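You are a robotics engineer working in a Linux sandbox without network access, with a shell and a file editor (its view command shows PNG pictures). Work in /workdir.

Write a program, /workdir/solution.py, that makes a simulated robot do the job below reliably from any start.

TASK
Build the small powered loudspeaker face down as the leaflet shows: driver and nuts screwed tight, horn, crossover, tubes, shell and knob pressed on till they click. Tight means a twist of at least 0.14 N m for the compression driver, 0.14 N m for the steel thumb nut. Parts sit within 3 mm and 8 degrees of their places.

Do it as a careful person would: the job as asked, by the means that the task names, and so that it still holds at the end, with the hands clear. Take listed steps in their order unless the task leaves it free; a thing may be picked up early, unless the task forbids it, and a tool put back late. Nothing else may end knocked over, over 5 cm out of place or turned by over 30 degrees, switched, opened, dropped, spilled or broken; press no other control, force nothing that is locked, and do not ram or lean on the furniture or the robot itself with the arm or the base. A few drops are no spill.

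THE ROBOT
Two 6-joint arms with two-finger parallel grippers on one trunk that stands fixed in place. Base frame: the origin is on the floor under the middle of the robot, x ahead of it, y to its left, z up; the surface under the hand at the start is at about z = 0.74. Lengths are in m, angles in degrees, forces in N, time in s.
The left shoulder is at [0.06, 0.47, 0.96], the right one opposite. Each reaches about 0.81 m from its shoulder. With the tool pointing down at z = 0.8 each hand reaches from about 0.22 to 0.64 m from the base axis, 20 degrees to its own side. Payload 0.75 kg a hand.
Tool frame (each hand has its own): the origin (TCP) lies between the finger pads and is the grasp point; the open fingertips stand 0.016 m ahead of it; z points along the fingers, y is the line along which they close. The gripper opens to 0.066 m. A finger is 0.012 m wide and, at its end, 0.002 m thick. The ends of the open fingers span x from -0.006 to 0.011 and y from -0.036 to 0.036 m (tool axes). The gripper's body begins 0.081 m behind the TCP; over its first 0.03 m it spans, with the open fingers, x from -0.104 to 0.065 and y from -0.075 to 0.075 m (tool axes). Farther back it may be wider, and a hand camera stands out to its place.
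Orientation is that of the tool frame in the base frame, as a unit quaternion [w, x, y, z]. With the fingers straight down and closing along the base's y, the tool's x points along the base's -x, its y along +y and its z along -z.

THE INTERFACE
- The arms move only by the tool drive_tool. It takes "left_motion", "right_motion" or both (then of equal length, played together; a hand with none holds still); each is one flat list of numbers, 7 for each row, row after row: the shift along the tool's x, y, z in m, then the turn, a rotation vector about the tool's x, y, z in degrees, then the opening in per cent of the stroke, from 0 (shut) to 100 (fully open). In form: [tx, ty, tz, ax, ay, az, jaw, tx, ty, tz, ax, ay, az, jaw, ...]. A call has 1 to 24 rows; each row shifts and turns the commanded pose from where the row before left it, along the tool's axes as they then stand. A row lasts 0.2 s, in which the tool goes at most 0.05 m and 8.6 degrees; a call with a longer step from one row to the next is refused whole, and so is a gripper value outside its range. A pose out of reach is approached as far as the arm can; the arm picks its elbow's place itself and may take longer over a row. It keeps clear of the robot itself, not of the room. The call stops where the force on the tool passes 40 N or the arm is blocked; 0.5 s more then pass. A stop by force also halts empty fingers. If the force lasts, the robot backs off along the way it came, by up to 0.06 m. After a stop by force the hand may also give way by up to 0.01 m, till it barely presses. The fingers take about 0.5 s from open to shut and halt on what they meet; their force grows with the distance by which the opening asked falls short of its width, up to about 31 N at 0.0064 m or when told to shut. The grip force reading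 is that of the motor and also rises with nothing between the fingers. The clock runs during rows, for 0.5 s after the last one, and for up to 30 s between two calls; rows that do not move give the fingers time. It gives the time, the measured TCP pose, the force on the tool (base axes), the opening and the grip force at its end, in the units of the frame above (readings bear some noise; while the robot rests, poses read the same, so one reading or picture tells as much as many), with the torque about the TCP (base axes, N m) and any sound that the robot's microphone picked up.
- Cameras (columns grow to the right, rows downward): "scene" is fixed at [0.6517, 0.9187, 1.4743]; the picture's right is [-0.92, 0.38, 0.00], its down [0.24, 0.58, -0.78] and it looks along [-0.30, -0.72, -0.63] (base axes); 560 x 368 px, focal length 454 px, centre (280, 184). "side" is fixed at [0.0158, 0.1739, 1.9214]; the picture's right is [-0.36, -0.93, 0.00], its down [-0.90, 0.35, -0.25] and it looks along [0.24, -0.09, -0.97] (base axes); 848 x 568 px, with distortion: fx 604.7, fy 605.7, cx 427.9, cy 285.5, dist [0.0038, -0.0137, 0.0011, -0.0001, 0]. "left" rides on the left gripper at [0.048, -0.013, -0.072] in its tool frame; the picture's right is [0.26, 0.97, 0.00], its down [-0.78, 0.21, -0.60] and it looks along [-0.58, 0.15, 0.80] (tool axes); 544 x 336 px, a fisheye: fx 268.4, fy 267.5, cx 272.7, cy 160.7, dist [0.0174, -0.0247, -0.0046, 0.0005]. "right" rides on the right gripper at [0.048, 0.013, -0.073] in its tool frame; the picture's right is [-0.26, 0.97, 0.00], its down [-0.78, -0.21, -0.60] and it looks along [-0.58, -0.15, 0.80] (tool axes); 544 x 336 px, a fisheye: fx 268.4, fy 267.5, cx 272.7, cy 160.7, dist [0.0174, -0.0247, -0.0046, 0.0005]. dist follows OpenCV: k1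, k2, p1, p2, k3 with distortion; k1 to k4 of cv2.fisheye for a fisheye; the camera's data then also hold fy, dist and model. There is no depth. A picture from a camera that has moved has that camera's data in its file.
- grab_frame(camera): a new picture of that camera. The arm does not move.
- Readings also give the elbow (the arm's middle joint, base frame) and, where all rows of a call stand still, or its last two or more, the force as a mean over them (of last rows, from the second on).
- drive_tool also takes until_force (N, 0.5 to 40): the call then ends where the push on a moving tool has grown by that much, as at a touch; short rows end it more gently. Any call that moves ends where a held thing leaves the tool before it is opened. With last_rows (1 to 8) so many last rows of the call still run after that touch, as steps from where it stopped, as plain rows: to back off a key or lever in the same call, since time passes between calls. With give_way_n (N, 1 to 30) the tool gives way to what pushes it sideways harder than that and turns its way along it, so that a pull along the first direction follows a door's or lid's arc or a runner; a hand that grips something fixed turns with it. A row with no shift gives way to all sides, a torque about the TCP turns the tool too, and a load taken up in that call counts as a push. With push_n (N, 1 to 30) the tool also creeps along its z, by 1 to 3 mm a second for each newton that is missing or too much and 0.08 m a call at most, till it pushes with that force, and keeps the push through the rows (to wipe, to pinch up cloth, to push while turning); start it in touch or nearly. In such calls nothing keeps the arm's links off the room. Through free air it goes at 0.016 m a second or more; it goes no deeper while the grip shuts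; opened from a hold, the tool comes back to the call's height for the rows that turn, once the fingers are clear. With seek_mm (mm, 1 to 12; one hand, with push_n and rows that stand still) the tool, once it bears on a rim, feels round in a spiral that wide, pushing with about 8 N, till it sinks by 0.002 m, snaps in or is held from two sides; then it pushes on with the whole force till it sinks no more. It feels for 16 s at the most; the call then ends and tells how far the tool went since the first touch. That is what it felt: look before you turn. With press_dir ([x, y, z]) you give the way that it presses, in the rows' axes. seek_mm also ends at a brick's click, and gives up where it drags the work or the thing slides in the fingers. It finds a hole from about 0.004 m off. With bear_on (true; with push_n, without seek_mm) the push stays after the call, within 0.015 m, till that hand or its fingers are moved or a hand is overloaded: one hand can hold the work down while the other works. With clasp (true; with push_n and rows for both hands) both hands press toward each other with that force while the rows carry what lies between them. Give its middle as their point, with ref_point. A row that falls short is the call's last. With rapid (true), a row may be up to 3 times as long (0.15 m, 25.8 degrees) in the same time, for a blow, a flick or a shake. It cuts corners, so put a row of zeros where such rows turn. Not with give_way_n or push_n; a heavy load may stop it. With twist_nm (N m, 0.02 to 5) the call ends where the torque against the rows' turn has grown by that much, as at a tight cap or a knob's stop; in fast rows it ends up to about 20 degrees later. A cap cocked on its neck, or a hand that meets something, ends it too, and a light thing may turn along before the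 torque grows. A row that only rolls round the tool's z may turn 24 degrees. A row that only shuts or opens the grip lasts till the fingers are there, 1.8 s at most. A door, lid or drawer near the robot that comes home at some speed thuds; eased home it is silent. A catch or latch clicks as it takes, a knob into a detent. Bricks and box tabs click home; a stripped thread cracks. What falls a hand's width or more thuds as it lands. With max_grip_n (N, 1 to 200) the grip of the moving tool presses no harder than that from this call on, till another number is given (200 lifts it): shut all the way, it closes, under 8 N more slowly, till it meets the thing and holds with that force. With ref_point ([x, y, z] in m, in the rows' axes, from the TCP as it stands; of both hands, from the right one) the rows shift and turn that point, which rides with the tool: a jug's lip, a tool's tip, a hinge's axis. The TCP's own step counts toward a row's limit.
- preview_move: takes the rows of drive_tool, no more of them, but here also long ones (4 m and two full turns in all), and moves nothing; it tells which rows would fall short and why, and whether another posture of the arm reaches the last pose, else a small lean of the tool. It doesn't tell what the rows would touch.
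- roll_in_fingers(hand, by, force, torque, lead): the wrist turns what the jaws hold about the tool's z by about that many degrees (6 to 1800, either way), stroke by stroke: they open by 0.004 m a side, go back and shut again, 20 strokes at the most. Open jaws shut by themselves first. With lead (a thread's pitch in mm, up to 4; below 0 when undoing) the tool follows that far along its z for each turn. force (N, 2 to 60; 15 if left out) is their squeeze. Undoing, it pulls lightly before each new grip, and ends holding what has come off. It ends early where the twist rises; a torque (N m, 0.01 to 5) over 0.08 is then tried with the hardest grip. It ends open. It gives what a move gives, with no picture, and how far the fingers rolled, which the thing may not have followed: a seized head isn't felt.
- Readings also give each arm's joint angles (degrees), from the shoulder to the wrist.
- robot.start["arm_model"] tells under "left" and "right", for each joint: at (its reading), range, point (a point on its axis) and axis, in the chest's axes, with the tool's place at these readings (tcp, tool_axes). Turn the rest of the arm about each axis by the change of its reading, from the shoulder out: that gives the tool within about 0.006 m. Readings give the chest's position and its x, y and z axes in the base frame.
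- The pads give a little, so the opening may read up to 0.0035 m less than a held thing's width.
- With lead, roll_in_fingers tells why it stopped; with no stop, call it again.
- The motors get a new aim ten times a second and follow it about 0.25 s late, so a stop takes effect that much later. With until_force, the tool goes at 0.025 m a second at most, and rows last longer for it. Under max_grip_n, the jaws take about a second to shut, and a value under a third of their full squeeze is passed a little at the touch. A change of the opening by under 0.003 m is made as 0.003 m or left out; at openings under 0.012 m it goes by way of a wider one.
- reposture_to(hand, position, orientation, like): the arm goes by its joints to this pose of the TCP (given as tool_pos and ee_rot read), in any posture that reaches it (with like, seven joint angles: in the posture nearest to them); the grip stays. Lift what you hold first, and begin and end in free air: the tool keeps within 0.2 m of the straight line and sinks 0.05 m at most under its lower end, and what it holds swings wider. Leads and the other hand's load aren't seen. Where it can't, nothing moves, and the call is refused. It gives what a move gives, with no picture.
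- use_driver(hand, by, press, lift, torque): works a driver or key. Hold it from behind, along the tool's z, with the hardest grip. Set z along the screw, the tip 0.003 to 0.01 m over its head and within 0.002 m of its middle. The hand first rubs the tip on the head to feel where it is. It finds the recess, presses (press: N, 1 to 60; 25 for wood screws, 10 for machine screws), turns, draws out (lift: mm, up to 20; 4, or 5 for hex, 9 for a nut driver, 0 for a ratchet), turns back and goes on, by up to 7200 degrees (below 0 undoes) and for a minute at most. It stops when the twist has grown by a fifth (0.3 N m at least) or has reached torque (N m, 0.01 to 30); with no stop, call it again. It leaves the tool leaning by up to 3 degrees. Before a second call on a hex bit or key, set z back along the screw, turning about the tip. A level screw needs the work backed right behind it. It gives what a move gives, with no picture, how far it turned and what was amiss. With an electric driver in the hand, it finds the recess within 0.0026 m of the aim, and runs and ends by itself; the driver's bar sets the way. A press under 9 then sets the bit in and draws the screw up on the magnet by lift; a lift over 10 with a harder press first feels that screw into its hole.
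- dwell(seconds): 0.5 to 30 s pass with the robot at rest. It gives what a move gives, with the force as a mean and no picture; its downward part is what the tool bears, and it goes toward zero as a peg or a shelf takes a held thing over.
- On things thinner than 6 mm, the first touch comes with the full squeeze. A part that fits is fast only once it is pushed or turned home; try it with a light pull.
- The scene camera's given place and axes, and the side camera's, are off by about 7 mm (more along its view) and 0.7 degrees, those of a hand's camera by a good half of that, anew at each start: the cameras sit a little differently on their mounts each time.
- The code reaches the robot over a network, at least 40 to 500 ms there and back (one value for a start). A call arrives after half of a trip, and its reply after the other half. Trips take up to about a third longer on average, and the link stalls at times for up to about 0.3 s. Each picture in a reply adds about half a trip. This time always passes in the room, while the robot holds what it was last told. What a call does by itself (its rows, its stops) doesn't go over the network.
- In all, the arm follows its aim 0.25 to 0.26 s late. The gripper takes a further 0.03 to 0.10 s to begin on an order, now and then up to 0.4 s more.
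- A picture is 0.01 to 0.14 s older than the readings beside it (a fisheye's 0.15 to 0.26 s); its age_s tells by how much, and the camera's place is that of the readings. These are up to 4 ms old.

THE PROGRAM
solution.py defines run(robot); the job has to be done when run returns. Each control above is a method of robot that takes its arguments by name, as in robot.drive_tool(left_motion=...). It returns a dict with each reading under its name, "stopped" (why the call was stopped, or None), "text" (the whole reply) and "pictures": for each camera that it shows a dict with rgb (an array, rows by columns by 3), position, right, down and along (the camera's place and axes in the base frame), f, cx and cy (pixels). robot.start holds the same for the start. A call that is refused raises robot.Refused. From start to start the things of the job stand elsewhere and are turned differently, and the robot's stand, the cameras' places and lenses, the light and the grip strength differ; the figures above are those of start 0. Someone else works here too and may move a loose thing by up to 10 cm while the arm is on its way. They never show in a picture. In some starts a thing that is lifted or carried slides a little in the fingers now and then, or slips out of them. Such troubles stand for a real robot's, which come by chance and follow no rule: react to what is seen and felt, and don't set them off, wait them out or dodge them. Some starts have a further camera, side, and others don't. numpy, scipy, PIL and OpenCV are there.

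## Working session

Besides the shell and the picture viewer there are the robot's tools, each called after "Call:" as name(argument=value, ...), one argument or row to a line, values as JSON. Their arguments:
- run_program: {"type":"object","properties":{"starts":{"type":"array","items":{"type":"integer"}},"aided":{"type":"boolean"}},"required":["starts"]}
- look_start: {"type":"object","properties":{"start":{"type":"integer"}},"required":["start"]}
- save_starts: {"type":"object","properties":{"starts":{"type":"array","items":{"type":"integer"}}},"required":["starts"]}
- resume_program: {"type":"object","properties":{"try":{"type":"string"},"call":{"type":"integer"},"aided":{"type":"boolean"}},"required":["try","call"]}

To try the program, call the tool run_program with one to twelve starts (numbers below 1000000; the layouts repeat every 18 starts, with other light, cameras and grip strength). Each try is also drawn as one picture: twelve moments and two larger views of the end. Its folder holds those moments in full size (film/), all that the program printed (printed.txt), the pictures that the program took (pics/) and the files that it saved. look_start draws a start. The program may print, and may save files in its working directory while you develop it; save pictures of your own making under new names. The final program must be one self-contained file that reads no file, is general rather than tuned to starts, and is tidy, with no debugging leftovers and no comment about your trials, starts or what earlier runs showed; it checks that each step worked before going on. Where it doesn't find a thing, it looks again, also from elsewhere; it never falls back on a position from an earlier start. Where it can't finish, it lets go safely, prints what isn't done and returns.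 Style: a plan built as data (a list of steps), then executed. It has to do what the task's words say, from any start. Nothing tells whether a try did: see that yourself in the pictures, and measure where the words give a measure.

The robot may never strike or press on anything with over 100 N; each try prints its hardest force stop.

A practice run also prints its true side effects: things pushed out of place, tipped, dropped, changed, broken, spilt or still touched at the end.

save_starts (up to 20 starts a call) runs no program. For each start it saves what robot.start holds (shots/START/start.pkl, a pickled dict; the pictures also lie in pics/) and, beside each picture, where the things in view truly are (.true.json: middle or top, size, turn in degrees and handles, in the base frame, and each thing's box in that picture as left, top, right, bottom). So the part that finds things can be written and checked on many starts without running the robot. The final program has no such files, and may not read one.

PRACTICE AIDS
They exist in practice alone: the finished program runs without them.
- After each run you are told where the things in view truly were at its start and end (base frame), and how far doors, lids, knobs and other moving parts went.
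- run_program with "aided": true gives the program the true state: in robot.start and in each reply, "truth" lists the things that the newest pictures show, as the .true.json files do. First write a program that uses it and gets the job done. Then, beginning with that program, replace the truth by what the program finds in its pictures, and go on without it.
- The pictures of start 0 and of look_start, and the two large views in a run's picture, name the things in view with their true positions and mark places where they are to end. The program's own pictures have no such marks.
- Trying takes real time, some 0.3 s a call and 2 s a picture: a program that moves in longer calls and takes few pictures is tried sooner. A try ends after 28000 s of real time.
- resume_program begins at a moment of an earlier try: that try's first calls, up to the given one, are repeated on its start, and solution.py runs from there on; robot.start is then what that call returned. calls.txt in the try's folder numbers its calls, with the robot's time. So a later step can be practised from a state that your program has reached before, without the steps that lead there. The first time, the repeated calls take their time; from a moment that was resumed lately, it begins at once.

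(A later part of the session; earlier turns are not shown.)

Call:
run_program(
  starts=[146,147,148,149,150,151,152,153],
  aided=false,
)

```text
start 146: the program ran to its end; ended at 2000 s after 1189 calls; force stops 0; side effects: none; picture: runs/032_start146/film.png
truly, at the start (base frame, m): speaker baffle middle [0.5, 0.069, 0.759], turned -91.0 degrees; woofer middle [0.55, -0.16, 0.768], turned -87.0 degrees; amplifier plate middle [0.635, -0.361, 0.756], turned -168.0 degrees; tweeter horn middle [0.387, -0.139, 0.762], turned -86.0 degrees; compression driver middle [0.371, -0.296, 0.754], turned -139.0 degrees; crossover board middle [0.401, -0.422, 0.75], turned -99.0 degrees; red port tube middle [0.247, 0.205, 0.753], turned 17.0 degrees; red port tube middle [0.306, 0.065, 0.753], turned -73.0 degrees; rear shell middle [0.517, 0.45, 0.795], turned -180.0 degrees; steel thumb nut middle [0.296, -0.006, 0.751], turned -39.0 degrees; steel thumb nut middle [0.33, 0.241, 0.751], turned -101.0 degrees; steel thumb nut middle [0.454, 0.302, 0.751], turned -29.0 degrees; steel thumb nut middle [0.329, 0.342, 0.751], turned 172.0 degrees; yellow volume knob middle [0.369, 0.071, 0.748], turned -51.0 degrees
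truly, at the end (base frame, m): speaker baffle middle [0.38, -0.052, 0.759], turned -63.0 degrees; woofer middle [0.349, 0.008, 0.788], turned -63.0 degrees; amplifier plate middle [0.379, -0.052, 0.859], turned -63.0 degrees; tweeter horn middle [0.42, -0.13, 0.783], turned -63.0 degrees; compression driver middle [0.42, -0.13, 0.81], turned -111.0 degrees; crossover board middle [0.391, -0.073, 0.775], turned -63.0 degrees; red port tube middle [0.482, -0.111, 0.788], turned 14.0 degrees; red port tube middle [0.369, -0.17, 0.788], turned 110.0 degrees; rear shell middle [0.386, -0.065, 0.815], turned -63.0 degrees; steel thumb nut middle [0.415, -0.12, 0.868], turned -67.0 degrees; steel thumb nut middle [0.281, 0.03, 0.775], turned -104.0 degrees; steel thumb nut middle [0.416, -0.013, 0.775], turned 150.0 degrees; steel thumb nut middle [0.344, 0.016, 0.868], turned 116.0 degrees; yellow volume knob middle [0.419, -0.072, 0.868], turned 7.0 degrees
truly, parts that move: bench power supply amps knob turns from 0 (shut) to 270 (open) degrees: 0 at the start, 0 to 0 on the way, 0 at the end; bench power supply volts knob turns from 0 (shut) to 270 (open) degrees: 0 at the start, 0 to 0 on the way, 0 at the end; power button slides from 0 (shut) to 2 (open) mm: -0 at the start, -0 to -0 on the way, -0 at the end
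second port tube: the tube does not click
The loudspeaker is built.

start 147: the program ran to its end; ended at 1925 s after 1105 calls; force stops 0; side effects: none; picture: runs/032_start147/film.png
truly, at the start (base frame, m): speaker baffle middle [0.505, 0.046, 0.759], turned -84.0 degrees; woofer middle [0.578, -0.21, 0.768], turned -85.0 degrees; amplifier plate middle [0.587, -0.415, 0.756], turned 105.0 degrees; tweeter horn middle [0.447, -0.199, 0.762], turned -80.0 degrees; compression driver middle [0.344, -0.31, 0.754], turned 80.0 degrees; crossover board middle [0.407, -0.502, 0.75], turned -120.0 degrees; red port tube middle [0.354, 0.046, 0.753], turned -27.0 degrees; red port tube middle [0.282, -0.04, 0.753], turned -101.0 degrees; rear shell middle [0.428, 0.361, 0.795], turned -2.0 degrees; steel thumb nut middle [0.275, 0.083, 0.751], turned 138.0 degrees; steel thumb nut middle [0.296, 0.195, 0.751], turned 164.0 degrees; steel thumb nut middle [0.309, -0.107, 0.751], turned 106.0 degrees; steel thumb nut middle [0.331, -0.162, 0.751], turned 162.0 degrees; yellow volume knob middle [0.348, -0.22, 0.748], turned -84.0 degrees
truly, at the end (base frame, m): speaker baffle middle [0.418, 0.026, 0.759], turned -75.0 degrees; woofer middle [0.4, 0.092, 0.788], turned -75.0 degrees; amplifier plate middle [0.418, 0.027, 0.859], turned -75.0 degrees; tweeter horn middle [0.441, -0.059, 0.783], turned -75.0 degrees; compression driver middle [0.441, -0.059, 0.81], turned 6.0 degrees; crossover board middle [0.424, 0.003, 0.775], turned 106.0 degrees; red port tube middle [0.506, -0.054, 0.788], turned 3.0 degrees; red port tube middle [0.382, -0.088, 0.788], turned 60.0 degrees; rear shell middle [0.421, 0.011, 0.815], turned -75.0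 degrees; steel thumb nut middle [0.338, 0.126, 0.775], turned 83.0 degrees; steel thumb nut middle [0.397, 0.1, 0.868], turned -2.0 degrees; steel thumb nut middle [0.461, 0.056, 0.775], turned 110.0 degrees; steel thumb nut middle [0.438, -0.049, 0.868], turned 98.0 degrees; yellow volume knob middle [0.453, -0.001, 0.868], turned -135.0 degrees
truly, parts that move: bench power supply amps knob turns from 0 (shut) to 270 (open) degrees: 0 at the start, 0 to 0 on the way, 0 at the end; bench power supply volts knob turns from 0 (shut) to 270 (open) degrees: 0 at the start, 0 to 0 on the way, 0 at the end; power button slides from 0 (shut) to 2 (open) mm: -0 at the start, -0 to -0 on the way, -0 at the end
second port tube: the tube does not click
The loudspeaker is built.

start 148: the program ran to its end; ended at 1829 s after 1038 calls; force stops 0; side effects: none; picture: runs/032_start148/film.png
truly, at the start (base frame, m): speaker baffle middle [0.49, 0.13, 0.759], turned -90.0 degrees; woofer middle [0.545, -0.112, 0.768], turned -79.0 degrees; amplifier plate middle [0.536, -0.322, 0.756], turned 165.0 degrees; tweeter horn middle [0.412, -0.101, 0.762], turned 14.0 degrees; compression driver middle [0.289, -0.094, 0.754], turned -97.0 degrees; crossover board middle [0.379, -0.273, 0.75], turned 20.0 degrees; red port tube middle [0.298, -0.251, 0.753], turned 78.0 degrees; red port tube middle [0.333, -0.404, 0.753], turned 46.0 degrees; rear shell middle [0.474, 0.511, 0.795], turned 77.0 degrees; steel thumb nut middle [0.337, 0.279, 0.751], turned -114.0 degrees; steel thumb nut middle [0.304, 0.091, 0.751], turned 121.0 degrees; steel thumb nut middle [0.345, -0.066, 0.751], turned 89.0 degrees; steel thumb nut middle [0.285, -0.162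, 0.751], turned -6.0 degrees; yellow volume knob middle [0.356, 0.15, 0.748], turned -1.0 degrees
truly, at the end (base frame, m): speaker baffle middle [0.405, -0.014, 0.759], turned -56.0 degrees; woofer middle [0.367, 0.042, 0.788], turned -146.0 degrees; amplifier plate middle [0.405, -0.013, 0.859], turned -56.0 degrees; tweeter horn middle [0.454, -0.087, 0.783], turned -56.0 degrees; compression driver middle [0.454, -0.087, 0.81], turned -109.0 degrees; crossover board middle [0.419, -0.034, 0.775], turned -56.0 degrees; red port tube middle [0.408, -0.133, 0.788], turned 79.0 degrees; red port tube middle [0.514, -0.061, 0.788], turned 77.0 degrees; rear shell middle [0.414, -0.026, 0.815], turned -56.0 degrees; steel thumb nut middle [0.362, 0.05, 0.868], turned -148.0 degrees; steel thumb nut middle [0.437, 0.029, 0.775], turned 119.0 degrees; steel thumb nut middle [0.448, -0.078, 0.868], turned 53.0 degrees; yellow volume knob middle [0.447, -0.028, 0.868], turned 33.0 degrees
truly, parts that move: bench power supply amps knob turns from 0 (shut) to 270 (open) degrees: 0 at the start, 0 to 0 on the way, 0 at the end; bench power supply volts knob turns from 0 (shut) to 270 (open) degrees: 0 at the start, 0 to 0 on the way, 0 at the end; power button slides from 0 (shut) to 2 (open) mm: -0 at the start, -0 to -0 on the way, -0 at the end
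second woofer nut: the open fingers caught on something
second plate nut: the hand has no room to turn the nut
The loudspeaker is built.

start 149: the program ran to its end; ended at 1860 s after 1035 calls; force stops 0; side effects: none; picture: runs/032_start149/film.png
truly, at the start (base frame, m): speaker baffle middle [0.608, 0.085, 0.759], turned -95.0 degrees; woofer middle [0.639, -0.161, 0.768], turned -85.0 degrees; amplifier plate middle [0.7, -0.376, 0.756], turned 146.0 degrees; tweeter horn middle [0.506, -0.206, 0.762], turned -80.0 degrees; compression driver middle [0.505, -0.304, 0.754], turned -114.0 degrees; crossover board middle [0.521, -0.412, 0.75], turned -97.0 degrees; red port tube middle [0.433, -0.041, 0.753], turned 121.0 degrees; red port tube middle [0.507, -0.478, 0.753], turned 64.0 degrees; rear shell middle [0.575, 0.462, 0.795], turned -94.0 degrees; steel thumb nut middle [0.404, 0.111, 0.751], turned -34.0 degrees; steel thumb nut middle [0.471, 0.101, 0.751], turned 177.0 degrees; steel thumb nut middle [0.454, 0.198, 0.751], turned 131.0 degrees; steel thumb nut middle [0.391, 0.159, 0.751], turned -140.0 degrees; yellow volume knob middle [0.481, -0.127, 0.748], turned 63.0 degrees
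truly, at the end (base frame, m): speaker baffle middle [0.423, -0.108, 0.759], turned -88.0 degrees; woofer middle [0.421, -0.04, 0.788], turned 3.0 degrees; amplifier plate middle [0.423, -0.107, 0.859], turned -88.0 degrees; tweeter horn middle [0.426, -0.196, 0.783], turned 92.0 degrees; compression driver middle [0.426, -0.196, 0.81], turned -109.0 degrees; crossover board middle [0.424, -0.132, 0.775], turned -88.0 degrees; red port tube middle [0.363, -0.21, 0.788], turned 48.0 degrees; red port tube middle [0.491, -0.206, 0.788], turned -148.0 degrees; rear shell middle [0.424, -0.123, 0.815], turned -88.0 degrees; steel thumb nut middle [0.426, -0.185, 0.868], turned 168.0 degrees; steel thumb nut middle [0.473, -0.088, 0.775], turned 175.0 degrees; steel thumb nut middle [0.421, -0.031, 0.868], turned -100.0 degrees; yellow volume knob middle [0.45, -0.142, 0.868], turned 95.0 degrees
truly, parts that move: bench power supply amps knob turns from 0 (shut) to 270 (open) degrees: 0 at the start, 0 to 0 on the way, 0 at the end; bench power supply volts knob turns from 0 (shut) to 270 (open) degrees: 0 at the start, 0 to 0 on the way, 0 at the end; power button slides from 0 (shut) to 2 (open) mm: -0 at the start, -0 to -0 on the way, -0 at the end
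rear shell: the shell slipped out of the fingers
The loudspeaker is built.

start 150: the program ran to its end; ended at 1657 s after 975 calls; force stops 0; side effects: none; picture: runs/032_start150/film.png
truly, at the start (base frame, m): speaker baffle middle [0.49, 0.13, 0.759], turned -90.0 degrees; woofer middle [0.544, -0.11, 0.768], turned -100.0 degrees; amplifier plate middle [0.632, -0.335, 0.756], turned 102.0 degrees; tweeter horn middle [0.409, -0.131, 0.762], turned -90.0 degrees; compression driver middle [0.309, -0.141, 0.754], turned 44.0 degrees; crossover board middle [0.411, -0.229, 0.75], turned -99.0 degrees; red port tube middle [0.342, -0.037, 0.753], turned 87.0 degrees; red port tube middle [0.418, -0.322, 0.753], turned 85.0 degrees; rear shell middle [0.491, 0.517, 0.795], turned 65.0 degrees; steel thumb nut middle [0.288, 0.213, 0.751], turned -173.0 degrees; steel thumb nut middle [0.307, 0.164, 0.751], turned -101.0 degrees; steel thumb nut middle [0.267, 0.167, 0.751], turned -97.0 degrees; steel thumb nut middle [0.295, 0.119, 0.751], turned -179.0 degrees; yellow volume knob middle [0.314, 0.063, 0.748], turned -28.0 degrees
truly, at the end (base frame, m): speaker baffle middle [0.38, -0.029, 0.759], turned -108.0 degrees; woofer middle [0.401, 0.035, 0.788], turned -108.0 degrees; amplifier plate middle [0.379, -0.028, 0.859], turned -108.0 degrees; tweeter horn middle [0.352, -0.113, 0.783], turned -108.0 degrees; compression driver middle [0.352, -0.113, 0.81], turned 56.0 degrees; crossover board middle [0.372, -0.052, 0.775], turned 72.0 degrees; red port tube middle [0.409, -0.144, 0.788], turned -124.0 degrees; red port tube middle [0.288, -0.104, 0.788], turned -66.0 degrees; rear shell middle [0.375, -0.044,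 0.815], turned -108.0 degrees; steel thumb nut middle [0.356, -0.102, 0.868], turned -112.0 degrees; steel thumb nut middle [0.369, 0.098, 0.775], turned 133.0 degrees; steel thumb nut middle [0.433, -0.028, 0.775], turned -39.0 degrees; steel thumb nut middle [0.404, 0.044, 0.868], turned 119.0 degrees; yellow volume knob middle [0.392, -0.071, 0.868], turned 11.0 degrees
truly, parts that move: bench power supply amps knob turns from 0 (shut) to 270 (open) degrees: 0 at the start, 0 to 0 on the way, 0 at the end; bench power supply volts knob turns from 0 (shut) to 270 (open) degrees: 0 at the start, 0 to 0 on the way, 0 at the end; power button slides from 0 (shut) to 2 (open) mm: -0 at the start, -0 to -0 on the way, -0 at the end
The loudspeaker is built.

start 151: the program ran to its end; ended at 2116 s after 1194 calls; force stops 0; side effects: none; picture: runs/032_start151/film.png
truly, at the start (base frame, m): speaker baffle middle [0.552, 0.135, 0.759], turned -96.0 degrees; woofer middle [0.605, -0.106, 0.768], turned -92.0 degrees; amplifier plate middle [0.602, -0.35, 0.756], turned 130.0 degrees; tweeter horn middle [0.46, -0.092, 0.762], turned 101.0 degrees; compression driver middle [0.323, 0.082, 0.754], turned -116.0 degrees; crossover board middle [0.412, -0.23, 0.75], turned -171.0 degrees; red port tube middle [0.358, -0.085, 0.753], turned 163.0 degrees; red port tube middle [0.401, -0.003, 0.753], turned -19.0 degrees; rear shell middle [0.441, 0.48, 0.795], turned -79.0 degrees; steel thumb nut middle [0.396, 0.081, 0.751], turned -64.0 degrees; steel thumb nut middle [0.409, 0.162, 0.751], turned -58.0 degrees; steel thumb nut middle [0.408, 0.204, 0.751], turned 6.0 degrees; steel thumb nut middle [0.343, 0.259, 0.751], turned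 -28.0 degrees; yellow volume knob middle [0.334, -0.147, 0.748], turned 97.0 degrees
truly, at the end (base frame, m): speaker baffle middle [0.393, 0.043, 0.759], turned -87.0 degrees; woofer middle [0.388, 0.11, 0.788], turned -87.0 degrees; amplifier plate middle [0.393, 0.044, 0.859], turned -87.0 degrees; tweeter horn middle [0.398, -0.045, 0.783], turned 93.0 degrees; compression driver middle [0.398, -0.045, 0.81], turned -7.0 degrees; red port tube middle [0.462, -0.053, 0.788], turned -147.0 degrees; red port tube middle [0.335, -0.06, 0.788], turned 81.0 degrees; rear shell middle [0.394, 0.028, 0.815], turned -87.0 degrees; steel thumb nut middle [0.336, 0.158, 0.775], turned -109.0 degrees; steel thumb nut middle [0.397, -0.034, 0.868], turned 64.0 degrees; steel thumb nut middle [0.442, 0.064, 0.775], turned -38.0 degrees; steel thumb nut middle [0.389, 0.12, 0.868], turned -6.0 degrees; yellow volume knob middle [0.421, 0.009, 0.868], turned 84.0 degrees
truly, parts that move: bench power supply amps knob turns from 0 (shut) to 270 (open) degrees: 0 at the start, 0 to 0 on the way, 0 at the end; bench power supply volts knob turns from 0 (shut) to 270 (open) degrees: 0 at the start, 0 to 0 on the way, 0 at the end; power button slides from 0 (shut) to 2 (open) mm: -0 at the start, -0 to -0 on the way, -0 at the end
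woofer: the nut is not where it was
first port tube: the tube does not click
second port tube: the tube does not click
The loudspeaker is built.

start 152: the program ran to its end; ended at 2093 s after 1135 calls; force stops 0; side effects: none; picture: runs/032_start152/film.png
truly, at the start (base frame, m): speaker baffle middle [0.421, 0.039, 0.759], turned -85.0 degrees; woofer middle [0.523, -0.196, 0.768], turned -83.0 degrees; amplifier plate middle [0.579, -0.429, 0.756], turned -178.0 degrees; tweeter horn middle [0.371, -0.174, 0.762], turned 83.0 degrees; compression driver middle [0.278, -0.223, 0.754], turned -90.0 degrees; crossover board middle [0.338, -0.469, 0.75], turned -53.0 degrees; red port tube middle [0.376, -0.27, 0.753], turned -17.0 degrees; red port tube middle [0.253, -0.336, 0.753], turned -144.0 degrees; rear shell middle [0.471, 0.475, 0.795], turned 72.0 degrees; steel thumb nut middle [0.412, 0.246, 0.751], turned 126.0 degrees; steel thumb nut middle [0.275, 0.128, 0.751], turned -107.0 degrees; steel thumb nut middle [0.275, -0.117, 0.751], turned -29.0 degrees; steel thumb nut middle [0.258, -0.024, 0.751], turned 64.0 degrees; yellow volume knob middle [0.244, 0.076, 0.748], turned 172.0 degrees
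truly, at the end (base frame, m): speaker baffle middle [0.381, 0.051, 0.759], turned -76.0 degrees; woofer middle [0.364, 0.116, 0.788], turned 14.0 degrees; amplifier plate middle [0.381, 0.05, 0.859], turned -77.0 degrees; tweeter horn middle [0.402, -0.035, 0.783], turned 104.0 degrees; compression driver middle [0.402, -0.035, 0.81], turned -150.0 degrees; crossover board middle [0.386, 0.027, 0.775], turned 104.0 degrees; red port tube middle [0.343, -0.062, 0.788], turned -34.0 degrees; red port tube middle [0.467, -0.031, 0.788], turned 178.0 degrees; rear shell middle [0.384, 0.036, 0.815], turned -76.0 degrees; steel thumb nut middle [0.425, 0.08, 0.775], turned 96.0 degrees; steel thumb nut middle [0.304, 0.153, 0.775], turned -153.0 degrees; steel thumb nut middle [0.399, -0.024, 0.868], turned -51.0 degrees; steel thumb nut middle [0.362, 0.125, 0.868], turned -48.0 degrees; yellow volume knob middle [0.414, 0.021, 0.868], turned -176.0 degrees
truly, parts that move: bench power supply amps knob turns from 0 (shut) to 270 (open) degrees: 0 at the start, 0 to 0 on the way, 0 at the end; bench power supply volts knob turns from 0 (shut) to 270 (open) degrees: 0 at the start, 0 to 0 on the way, 0 at the end; power button slides from 0 (shut) to 2 (open) mm: -0 at the start, -0 to -0 on the way, -0 at the end
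first port tube: the tube does not click
second port tube: the tube does not click
second port tube: the tube slipped out of the fingers
rear shell: the nut slipped out of the fingers
The loudspeaker is built.

start 153: the program ran to its end; ended at 2689 s after 1424 calls; force stops 1, the hardest at 40 N; side effects: none; picture: runs/032_start153/film.png
truly, at the start (base frame, m): speaker baffle middle [0.509, 0.124, 0.759], turned -94.0 degrees; woofer middle [0.6, -0.11, 0.768], turned -87.0 degrees; amplifier plate middle [0.648, -0.294, 0.756], turned -142.0 degrees; tweeter horn middle [0.408, -0.087, 0.762], turned -98.0 degrees; compression driver middle [0.34, 0.082, 0.754], turned -120.0 degrees; crossover board middle [0.451, -0.347, 0.75], turned -68.0 degrees; red port tube middle [0.45, -0.243, 0.753], turned -145.0 degrees; red port tube middle [0.359, -0.186, 0.753], turned 28.0 degrees; rear shell middle [0.566, 0.518, 0.795], turned -8.0 degrees; steel thumb nut middle [0.313, -0.096, 0.751], turned 54.0 degrees; steel thumb nut middle [0.378, 0.368, 0.751], turned -150.0 degrees; steel thumb nut middle [0.668, 0.138, 0.751], turned 50.0 degrees; steel thumb nut middle [0.352, 0.159, 0.751], turned 45.0 degrees; yellow volume knob middle [0.355, 0.215, 0.748], turned -123.0 degrees
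truly, at the end (base frame, m): speaker baffle middle [0.381, -0.05, 0.759], turned -87.0 degrees; woofer middle [0.378, 0.017, 0.788], turned -177.0 degrees; amplifier plate middle [0.382, -0.049, 0.859], turned -87.0 degrees; tweeter horn middle [0.386, -0.138, 0.783], turned -87.0 degrees; compression driver middle [0.386, -0.138, 0.81], turned -161.0 degrees; crossover board middle [0.383, -0.074, 0.775], turned -87.0 degrees; red port tube middle [0.323, -0.153, 0.788], turned -39.0 degrees; red port tube middle [0.45, -0.147, 0.788], turned 168.0 degrees; rear shell middle [0.382, -0.065, 0.815], turned -87.0 degrees; steel thumb nut middle [0.385, -0.127, 0.868], turned 90.0 degrees; steel thumb nut middle [0.325, 0.065, 0.775], turned 104.0 degrees; steel thumb nut middle [0.43, -0.03, 0.775], turned 87.0 degrees; steel thumb nut middle [0.378, 0.027, 0.868], turned 122.0 degrees; yellow volume knob middle [0.41, -0.084, 0.868], turned -13.0 degrees
truly, parts that move: bench power supply amps knob turns from 0 (shut) to 270 (open) degrees: 0 at the start, 0 to 0 on the way, 0 at the end; bench power supply volts knob turns from 0 (shut) to 270 (open) degrees: 0 at the start, 0 to 0 on the way, 0 at the end; power button slides from 0 (shut) to 2 (open) mm: -0 at the start, -0 to -0 on the way, -0 at the end
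first woofer nut: the nut slipped out of the fingers
first woofer nut: the arm was stopped: stopped in row 5 (left hand): the force on the tool passed its limit at 40 N (the readings are from after the stop); the commanded pose is now the measured one
second woofer nut: the hand has no room to turn the nut
first port tube: the tube slipped out of the fingers
second port tube: the tube does not click
second port tube: the tube slipped out of the fingers
second port tube: the tube does not click
The loudspeaker is built.
```

```bash
cd /workdir && cp solution.py old/solution_032.py; ls runs/032_start153 | head; ls runs/032_start153/film | head -20; grep -n "force on the tool" runs/032_start153/calls.txt | head; head -c 1500 runs/032_start153/calls.txt
```

```text
calls.txt
film
film.png
pics
printed.txt
solution.py
00_0s.png
01_58s.png
02_151s.png
03_243s.png
04_385s.png
05_592s.png
06_913s.png
07_1133s.png
08_1394s.png
09_1714s.png
10_2219s.png
11_2689s.png
1 3.8 s drive_tool
2 9.3 s drive_tool
3 10.7 s drive_tool
4 10.9 s grab_frame
5 16.6 s drive_tool
6 17.5 s drive_tool
7 17.7 s grab_frame
8 20.6 s drive_tool
9 20.8 s grab_frame
10 23.7 s drive_tool
11 23.9 s grab_frame
12 26.4 s drive_tool
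13 26.7 s grab_frame
14 29.6 s drive_tool
15 29.8 s grab_frame
16 32.7 s drive_tool
17 38.2 s drive_tool
18 38.5 s grab_frame
19 44.2 s drive_tool
20 45.5 s drive_tool
21 45.7 s grab_frame
22 48.6 s drive_tool
23 48.9 s grab_frame
24 51.8 s drive_tool
25 52.0 s grab_frame
26 54.5 s drive_tool
27 54.7 s grab_frame
28 57.5 s drive_tool
29 57.8 s grab_frame
30 81.0 s drive_tool
31 84.8 s drive_tool
32 85.0 s grab_frame
33 87.9 s drive_tool
34 88.1 s grab_frame
35 91.3 s drive_tool
36 91.6 s grab_frame
37 94.7 s drive_tool
38 94.9 s grab_frame
39 97.6 s drive_tool
40 97.9 s grab_frame
41 100.9 s drive_tool
42 101.1 s grab_frame
43 104.4 s drive_tool
44 108.1 s drive_tool
45 108.3 s grab_frame
46 111.3 s drive_tool
47 111.5 s grab_frame
48 114.7 s drive_tool
49 114.9 s grab_frame
50 118.0 s drive_tool
51 118.2 s grab_frame
52 120.8 s drive_tool
53 121.1 s grab_frame
54 124.0 s drive_tool
55 124.2 s grab_frame
56 130.9 s drive_tool
57 134.1 s drive_tool
58 134.3 s grab_frame
59 137.2 s drive_tool
60 137.4 s grab_frame
61 141.0 s drive_tool
62 145.2 s drive_tool
63 145.4 s grab_frame
64 151.4 s drive_tool
65 152.3 s drive_tool
66 152.6 s grab_frame
67 162.6 s drive_tool
68 168.1 s drive_tool
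69 170.0 s drive_tool
70 170.2 s grab_frame
71 172.3 s 
```

View /workdir/runs/032_start153/film.png

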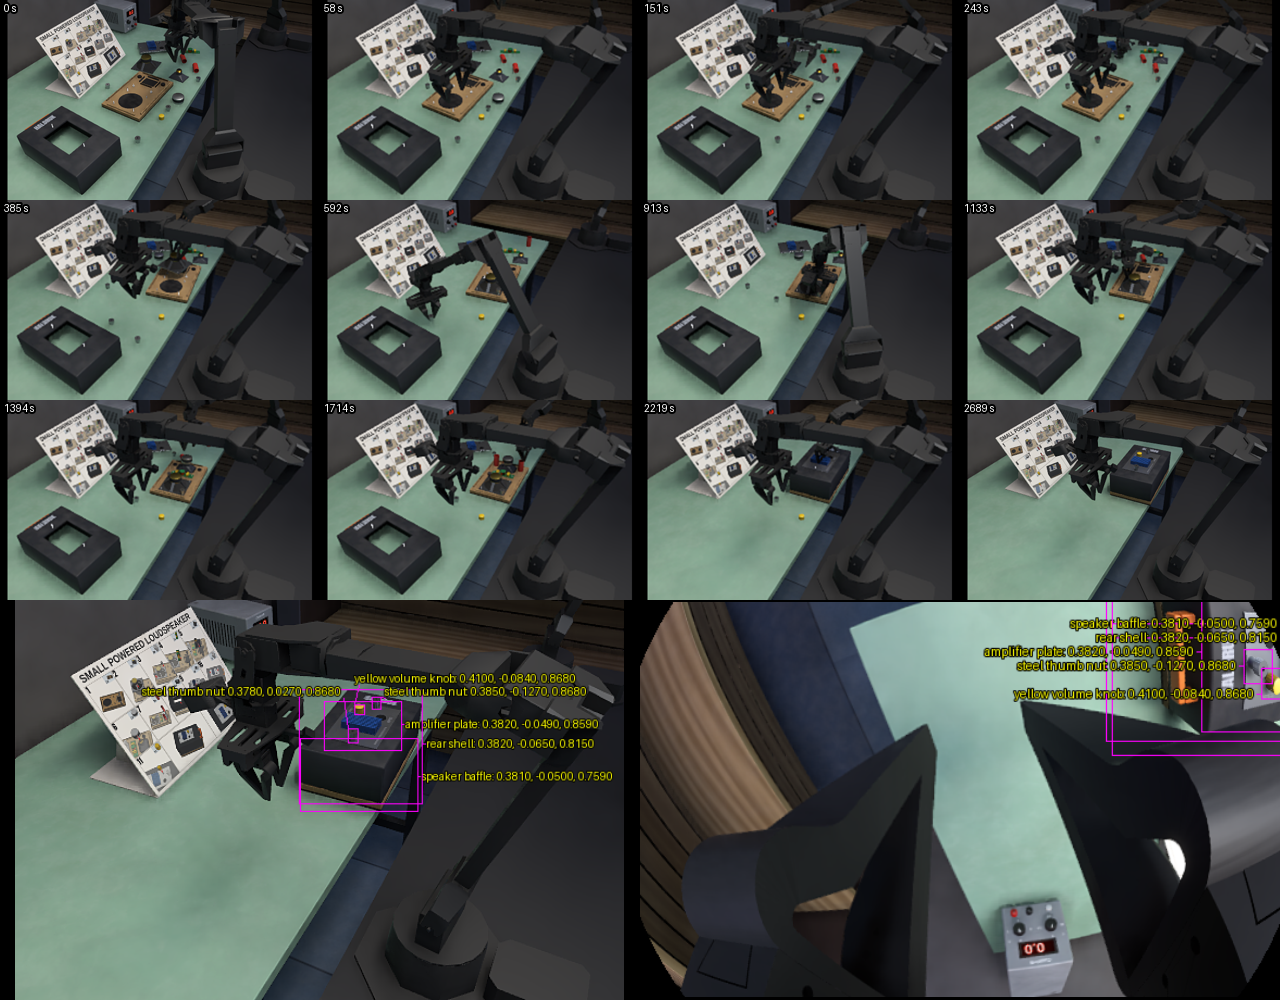

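```bash
cd /workdir && ls dev; ls runs/032_start153/pics | wc -l; ls runs/032_start153/pics | sed -n '1,12p'; cat runs/032_start153/printed.txt; cat dev/mont.py; sed -n '250,420p' runs/032_start153/calls.txt | awk '{printf "%s:%s:%s ", $1,$2,substr($4,1,2)}'
```

```text
__pycache__
build.py
d0.py
d1.py
d10.py
d11.py
d12.py
d2.py
d3.py
d4.py
d5.py
d6.py
d7.py
d8.py
d9.py
dt.py
e1.py
e2.py
e3.py
e4.py
e5.py
e6.py
e7.py
ed.py
err.pkl
fr.py
fr2.py
fr3.py
fz.py
harness.py
header.txt
k1.py
last.sh
lay.py
lg.py
lib.py
m1.py
m2.py
m3.py
m4.py
m5.py
m6.py
m7.py
models.py
mont.py
mounts.pkl
p1.py
p2.py
p3.py
p4.py
p5.py
p6.py
params.pkl
plot.py
poses.pkl
pu.py
q.py
q1.py
r1.py
r2.py
refit.py
rp.py
s1.py
st.py
st2.py
sv.py
t1.py
tq.py
trk.py
x1.py
xlib.py
zoom.py
856
000_left.json
000_left.png
000_right.json
000_right.png
000_scene.json
000_scene.png
000_side.json
000_side.png
005_left.json
005_left.png
009_left.json
009_left.png
first woofer nut: the nut slipped out of the fingers
first woofer nut: the arm was stopped: stopped in row 5 (left hand): the force on the tool passed its limit at 40 N (the readings are from after the stop); the commanded pose is now the measured one
second woofer nut: the hand has no room to turn the nut
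first port tube: the tube slipped out of the fingers
second port tube: the tube does not click
second port tube: the tube slipped out of the fingers
second port tube: the tube does not click
The loudspeaker is built.
import sys,cv2,numpy as np
def mont(files,out,cols,scale=1.0,labels=None):
    ims=[cv2.imread(f) if isinstance(f,str) else f for f in files]
    ims=[cv2.resize(i,None,fx=scale,fy=scale,interpolation=cv2.INTER_AREA if scale<1 else cv2.INTER_CUBIC) for i in ims]
    h=max(i.shape[0] for i in ims); w=max(i.shape[1] for i in ims)
    rows=(len(ims)+cols-1)//cols
    M=np.zeros((rows*h,cols*w,3),np.uint8)
    for k,i in enumerate(ims):
        r,c=divmod(k,cols); M[r*h:r*h+i.shape[0],c*w:c*w+i.shape[1]]=i
        lab=labels[k] if labels else (files[k].split('/')[-1] if isinstance(files[k],str) else str(k))
        cv2.putText(M,lab,(c*w+3,r*h+12),cv2.FONT_HERSHEY_SIMPLEX,0.42,(0,255,255),1)
    cv2.imwrite(out,M)
if __name__=='__main__':
    mont(sys.argv[4:],sys.argv[1],int(sys.argv[2]),float(sys.argv[3]))
250:494.6:dr 251:494.8:gr 252:497.8:dr 253:498.0:gr 254:504.6:dr 255:508.4:dr 256:508.6:gr 257:511.5:dr 258:511.7:gr 259:514.9:dr 260:515.1:gr 261:518.2:dr 262:518.4:gr 263:521.2:dr 264:521.5:gr 265:524.5:dr 266:524.6:gr 267:528.1:dr 268:531.8:dr 269:532.1:gr 270:535.0:dr 271:535.2:gr 272:538.4:dr 273:538.6:gr 274:541.7:dr 275:541.9:gr 276:544.5:dr 277:544.7:gr 278:547.7:dr 279:547.9:gr 280:556.9:dr 281:560.6:dr 282:560.9:gr 283:564.4:dr 284:564.6:gr 285:568.7:dr 286:571.9:dr 287:572.1:gr 288:575.1:dr 289:575.4:gr 290:580.9:dr 291:584.1:dr 292:584.4:gr 293:586.3:dr 294:586.6:gr 295:589.0:dr 296:590.1:dr 297:591.6:dr 298:591.9:gr 299:598.2:dr 300:598.4:gr 301:600.4:dr 302:600.6:gr 303:602.8:dr 304:603.0:gr 305:604.7:dr 306:605.0:gr 307:607.1:dr 308:607.3:gr 309:609.1:dr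 310:609.3:gr 311:611.5:dr 312:611.7:gr 313:613.4:dr 314:613.6:gr 315:615.8:dr 316:616.1:gr 317:620.0:dr 318:621.7:dr 319:621.9:gr 320:624.5:dr 321:626.4:dr 322:626.6:gr 323:628.8:dr 324:629.0:gr 325:631.2:dr 326:631.4:gr 327:633.1:dr 328:633.4:gr 329:635.5:dr 330:635.8:gr 331:637.5:dr 332:637.7:gr 333:640.0:dr 334:640.9:dr 335:642.6:dr 336:642.8:gr 337:647.7:dr 338:648.0:gr 339:649.7:dr 340:651.2:dr 341:652.3:dr 342:654.3:dr 343:654.5:gr 344:656.4:dr 345:658.4:dr 346:660.0:dr 347:660.2:gr 348:664.2:dr 349:664.4:gr 350:669.5:dr 351:669.8:gr 352:673.4:dr 353:673.6:gr 354:676.7:dr 355:677.0:gr 356:680.0:dr 357:680.3:gr 358:683.4:dr 359:683.6:gr 360:686.2:dr 361:686.4:gr 362:689.4:dr 363:689.6:gr 364:692.6:dr 365:696.2:dr 366:696.4:gr 367:699.5:dr 368:699.8:gr 369:702.9:dr 370:703.1:gr 371:706.2:dr 372:706.5:gr 373:709.1:dr 374:709.3:gr 375:712.3:dr 376:712.5:gr 377:719.6:dr 378:723.3:dr 379:723.6:gr 380:726.7:dr 381:726.9:gr 382:731.7:dr 383:731.9:gr 384:735.5:dr 385:735.7:gr 386:739.8:dr 387:743.0:dr 388:743.2:gr 389:746.2:dr 390:746.4:gr 391:752.8:dr 392:756.8:dr 393:757.0:gr 394:759.2:dr 395:759.5:gr 396:761.9:dr 397:763.1:dr 398:764.6:dr 399:764.8:gr 400:768.1:dr 401:768.3:gr 402:770.6:dr 403:770.8:gr 404:773.3:dr 405:775.0:dr 406:775.2:gr 407:777.9:dr 408:779.2:dr 409:780.9:dr 410:782.6:dr 411:783.8:dr 412:785.7:dr 413:785.9:gr 414:792.0:dr 415:794.1:dr 416:794.3:gr 417:796.3:dr 418:796.5:gr 419:798.8:dr 420:799.0:gr 
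```

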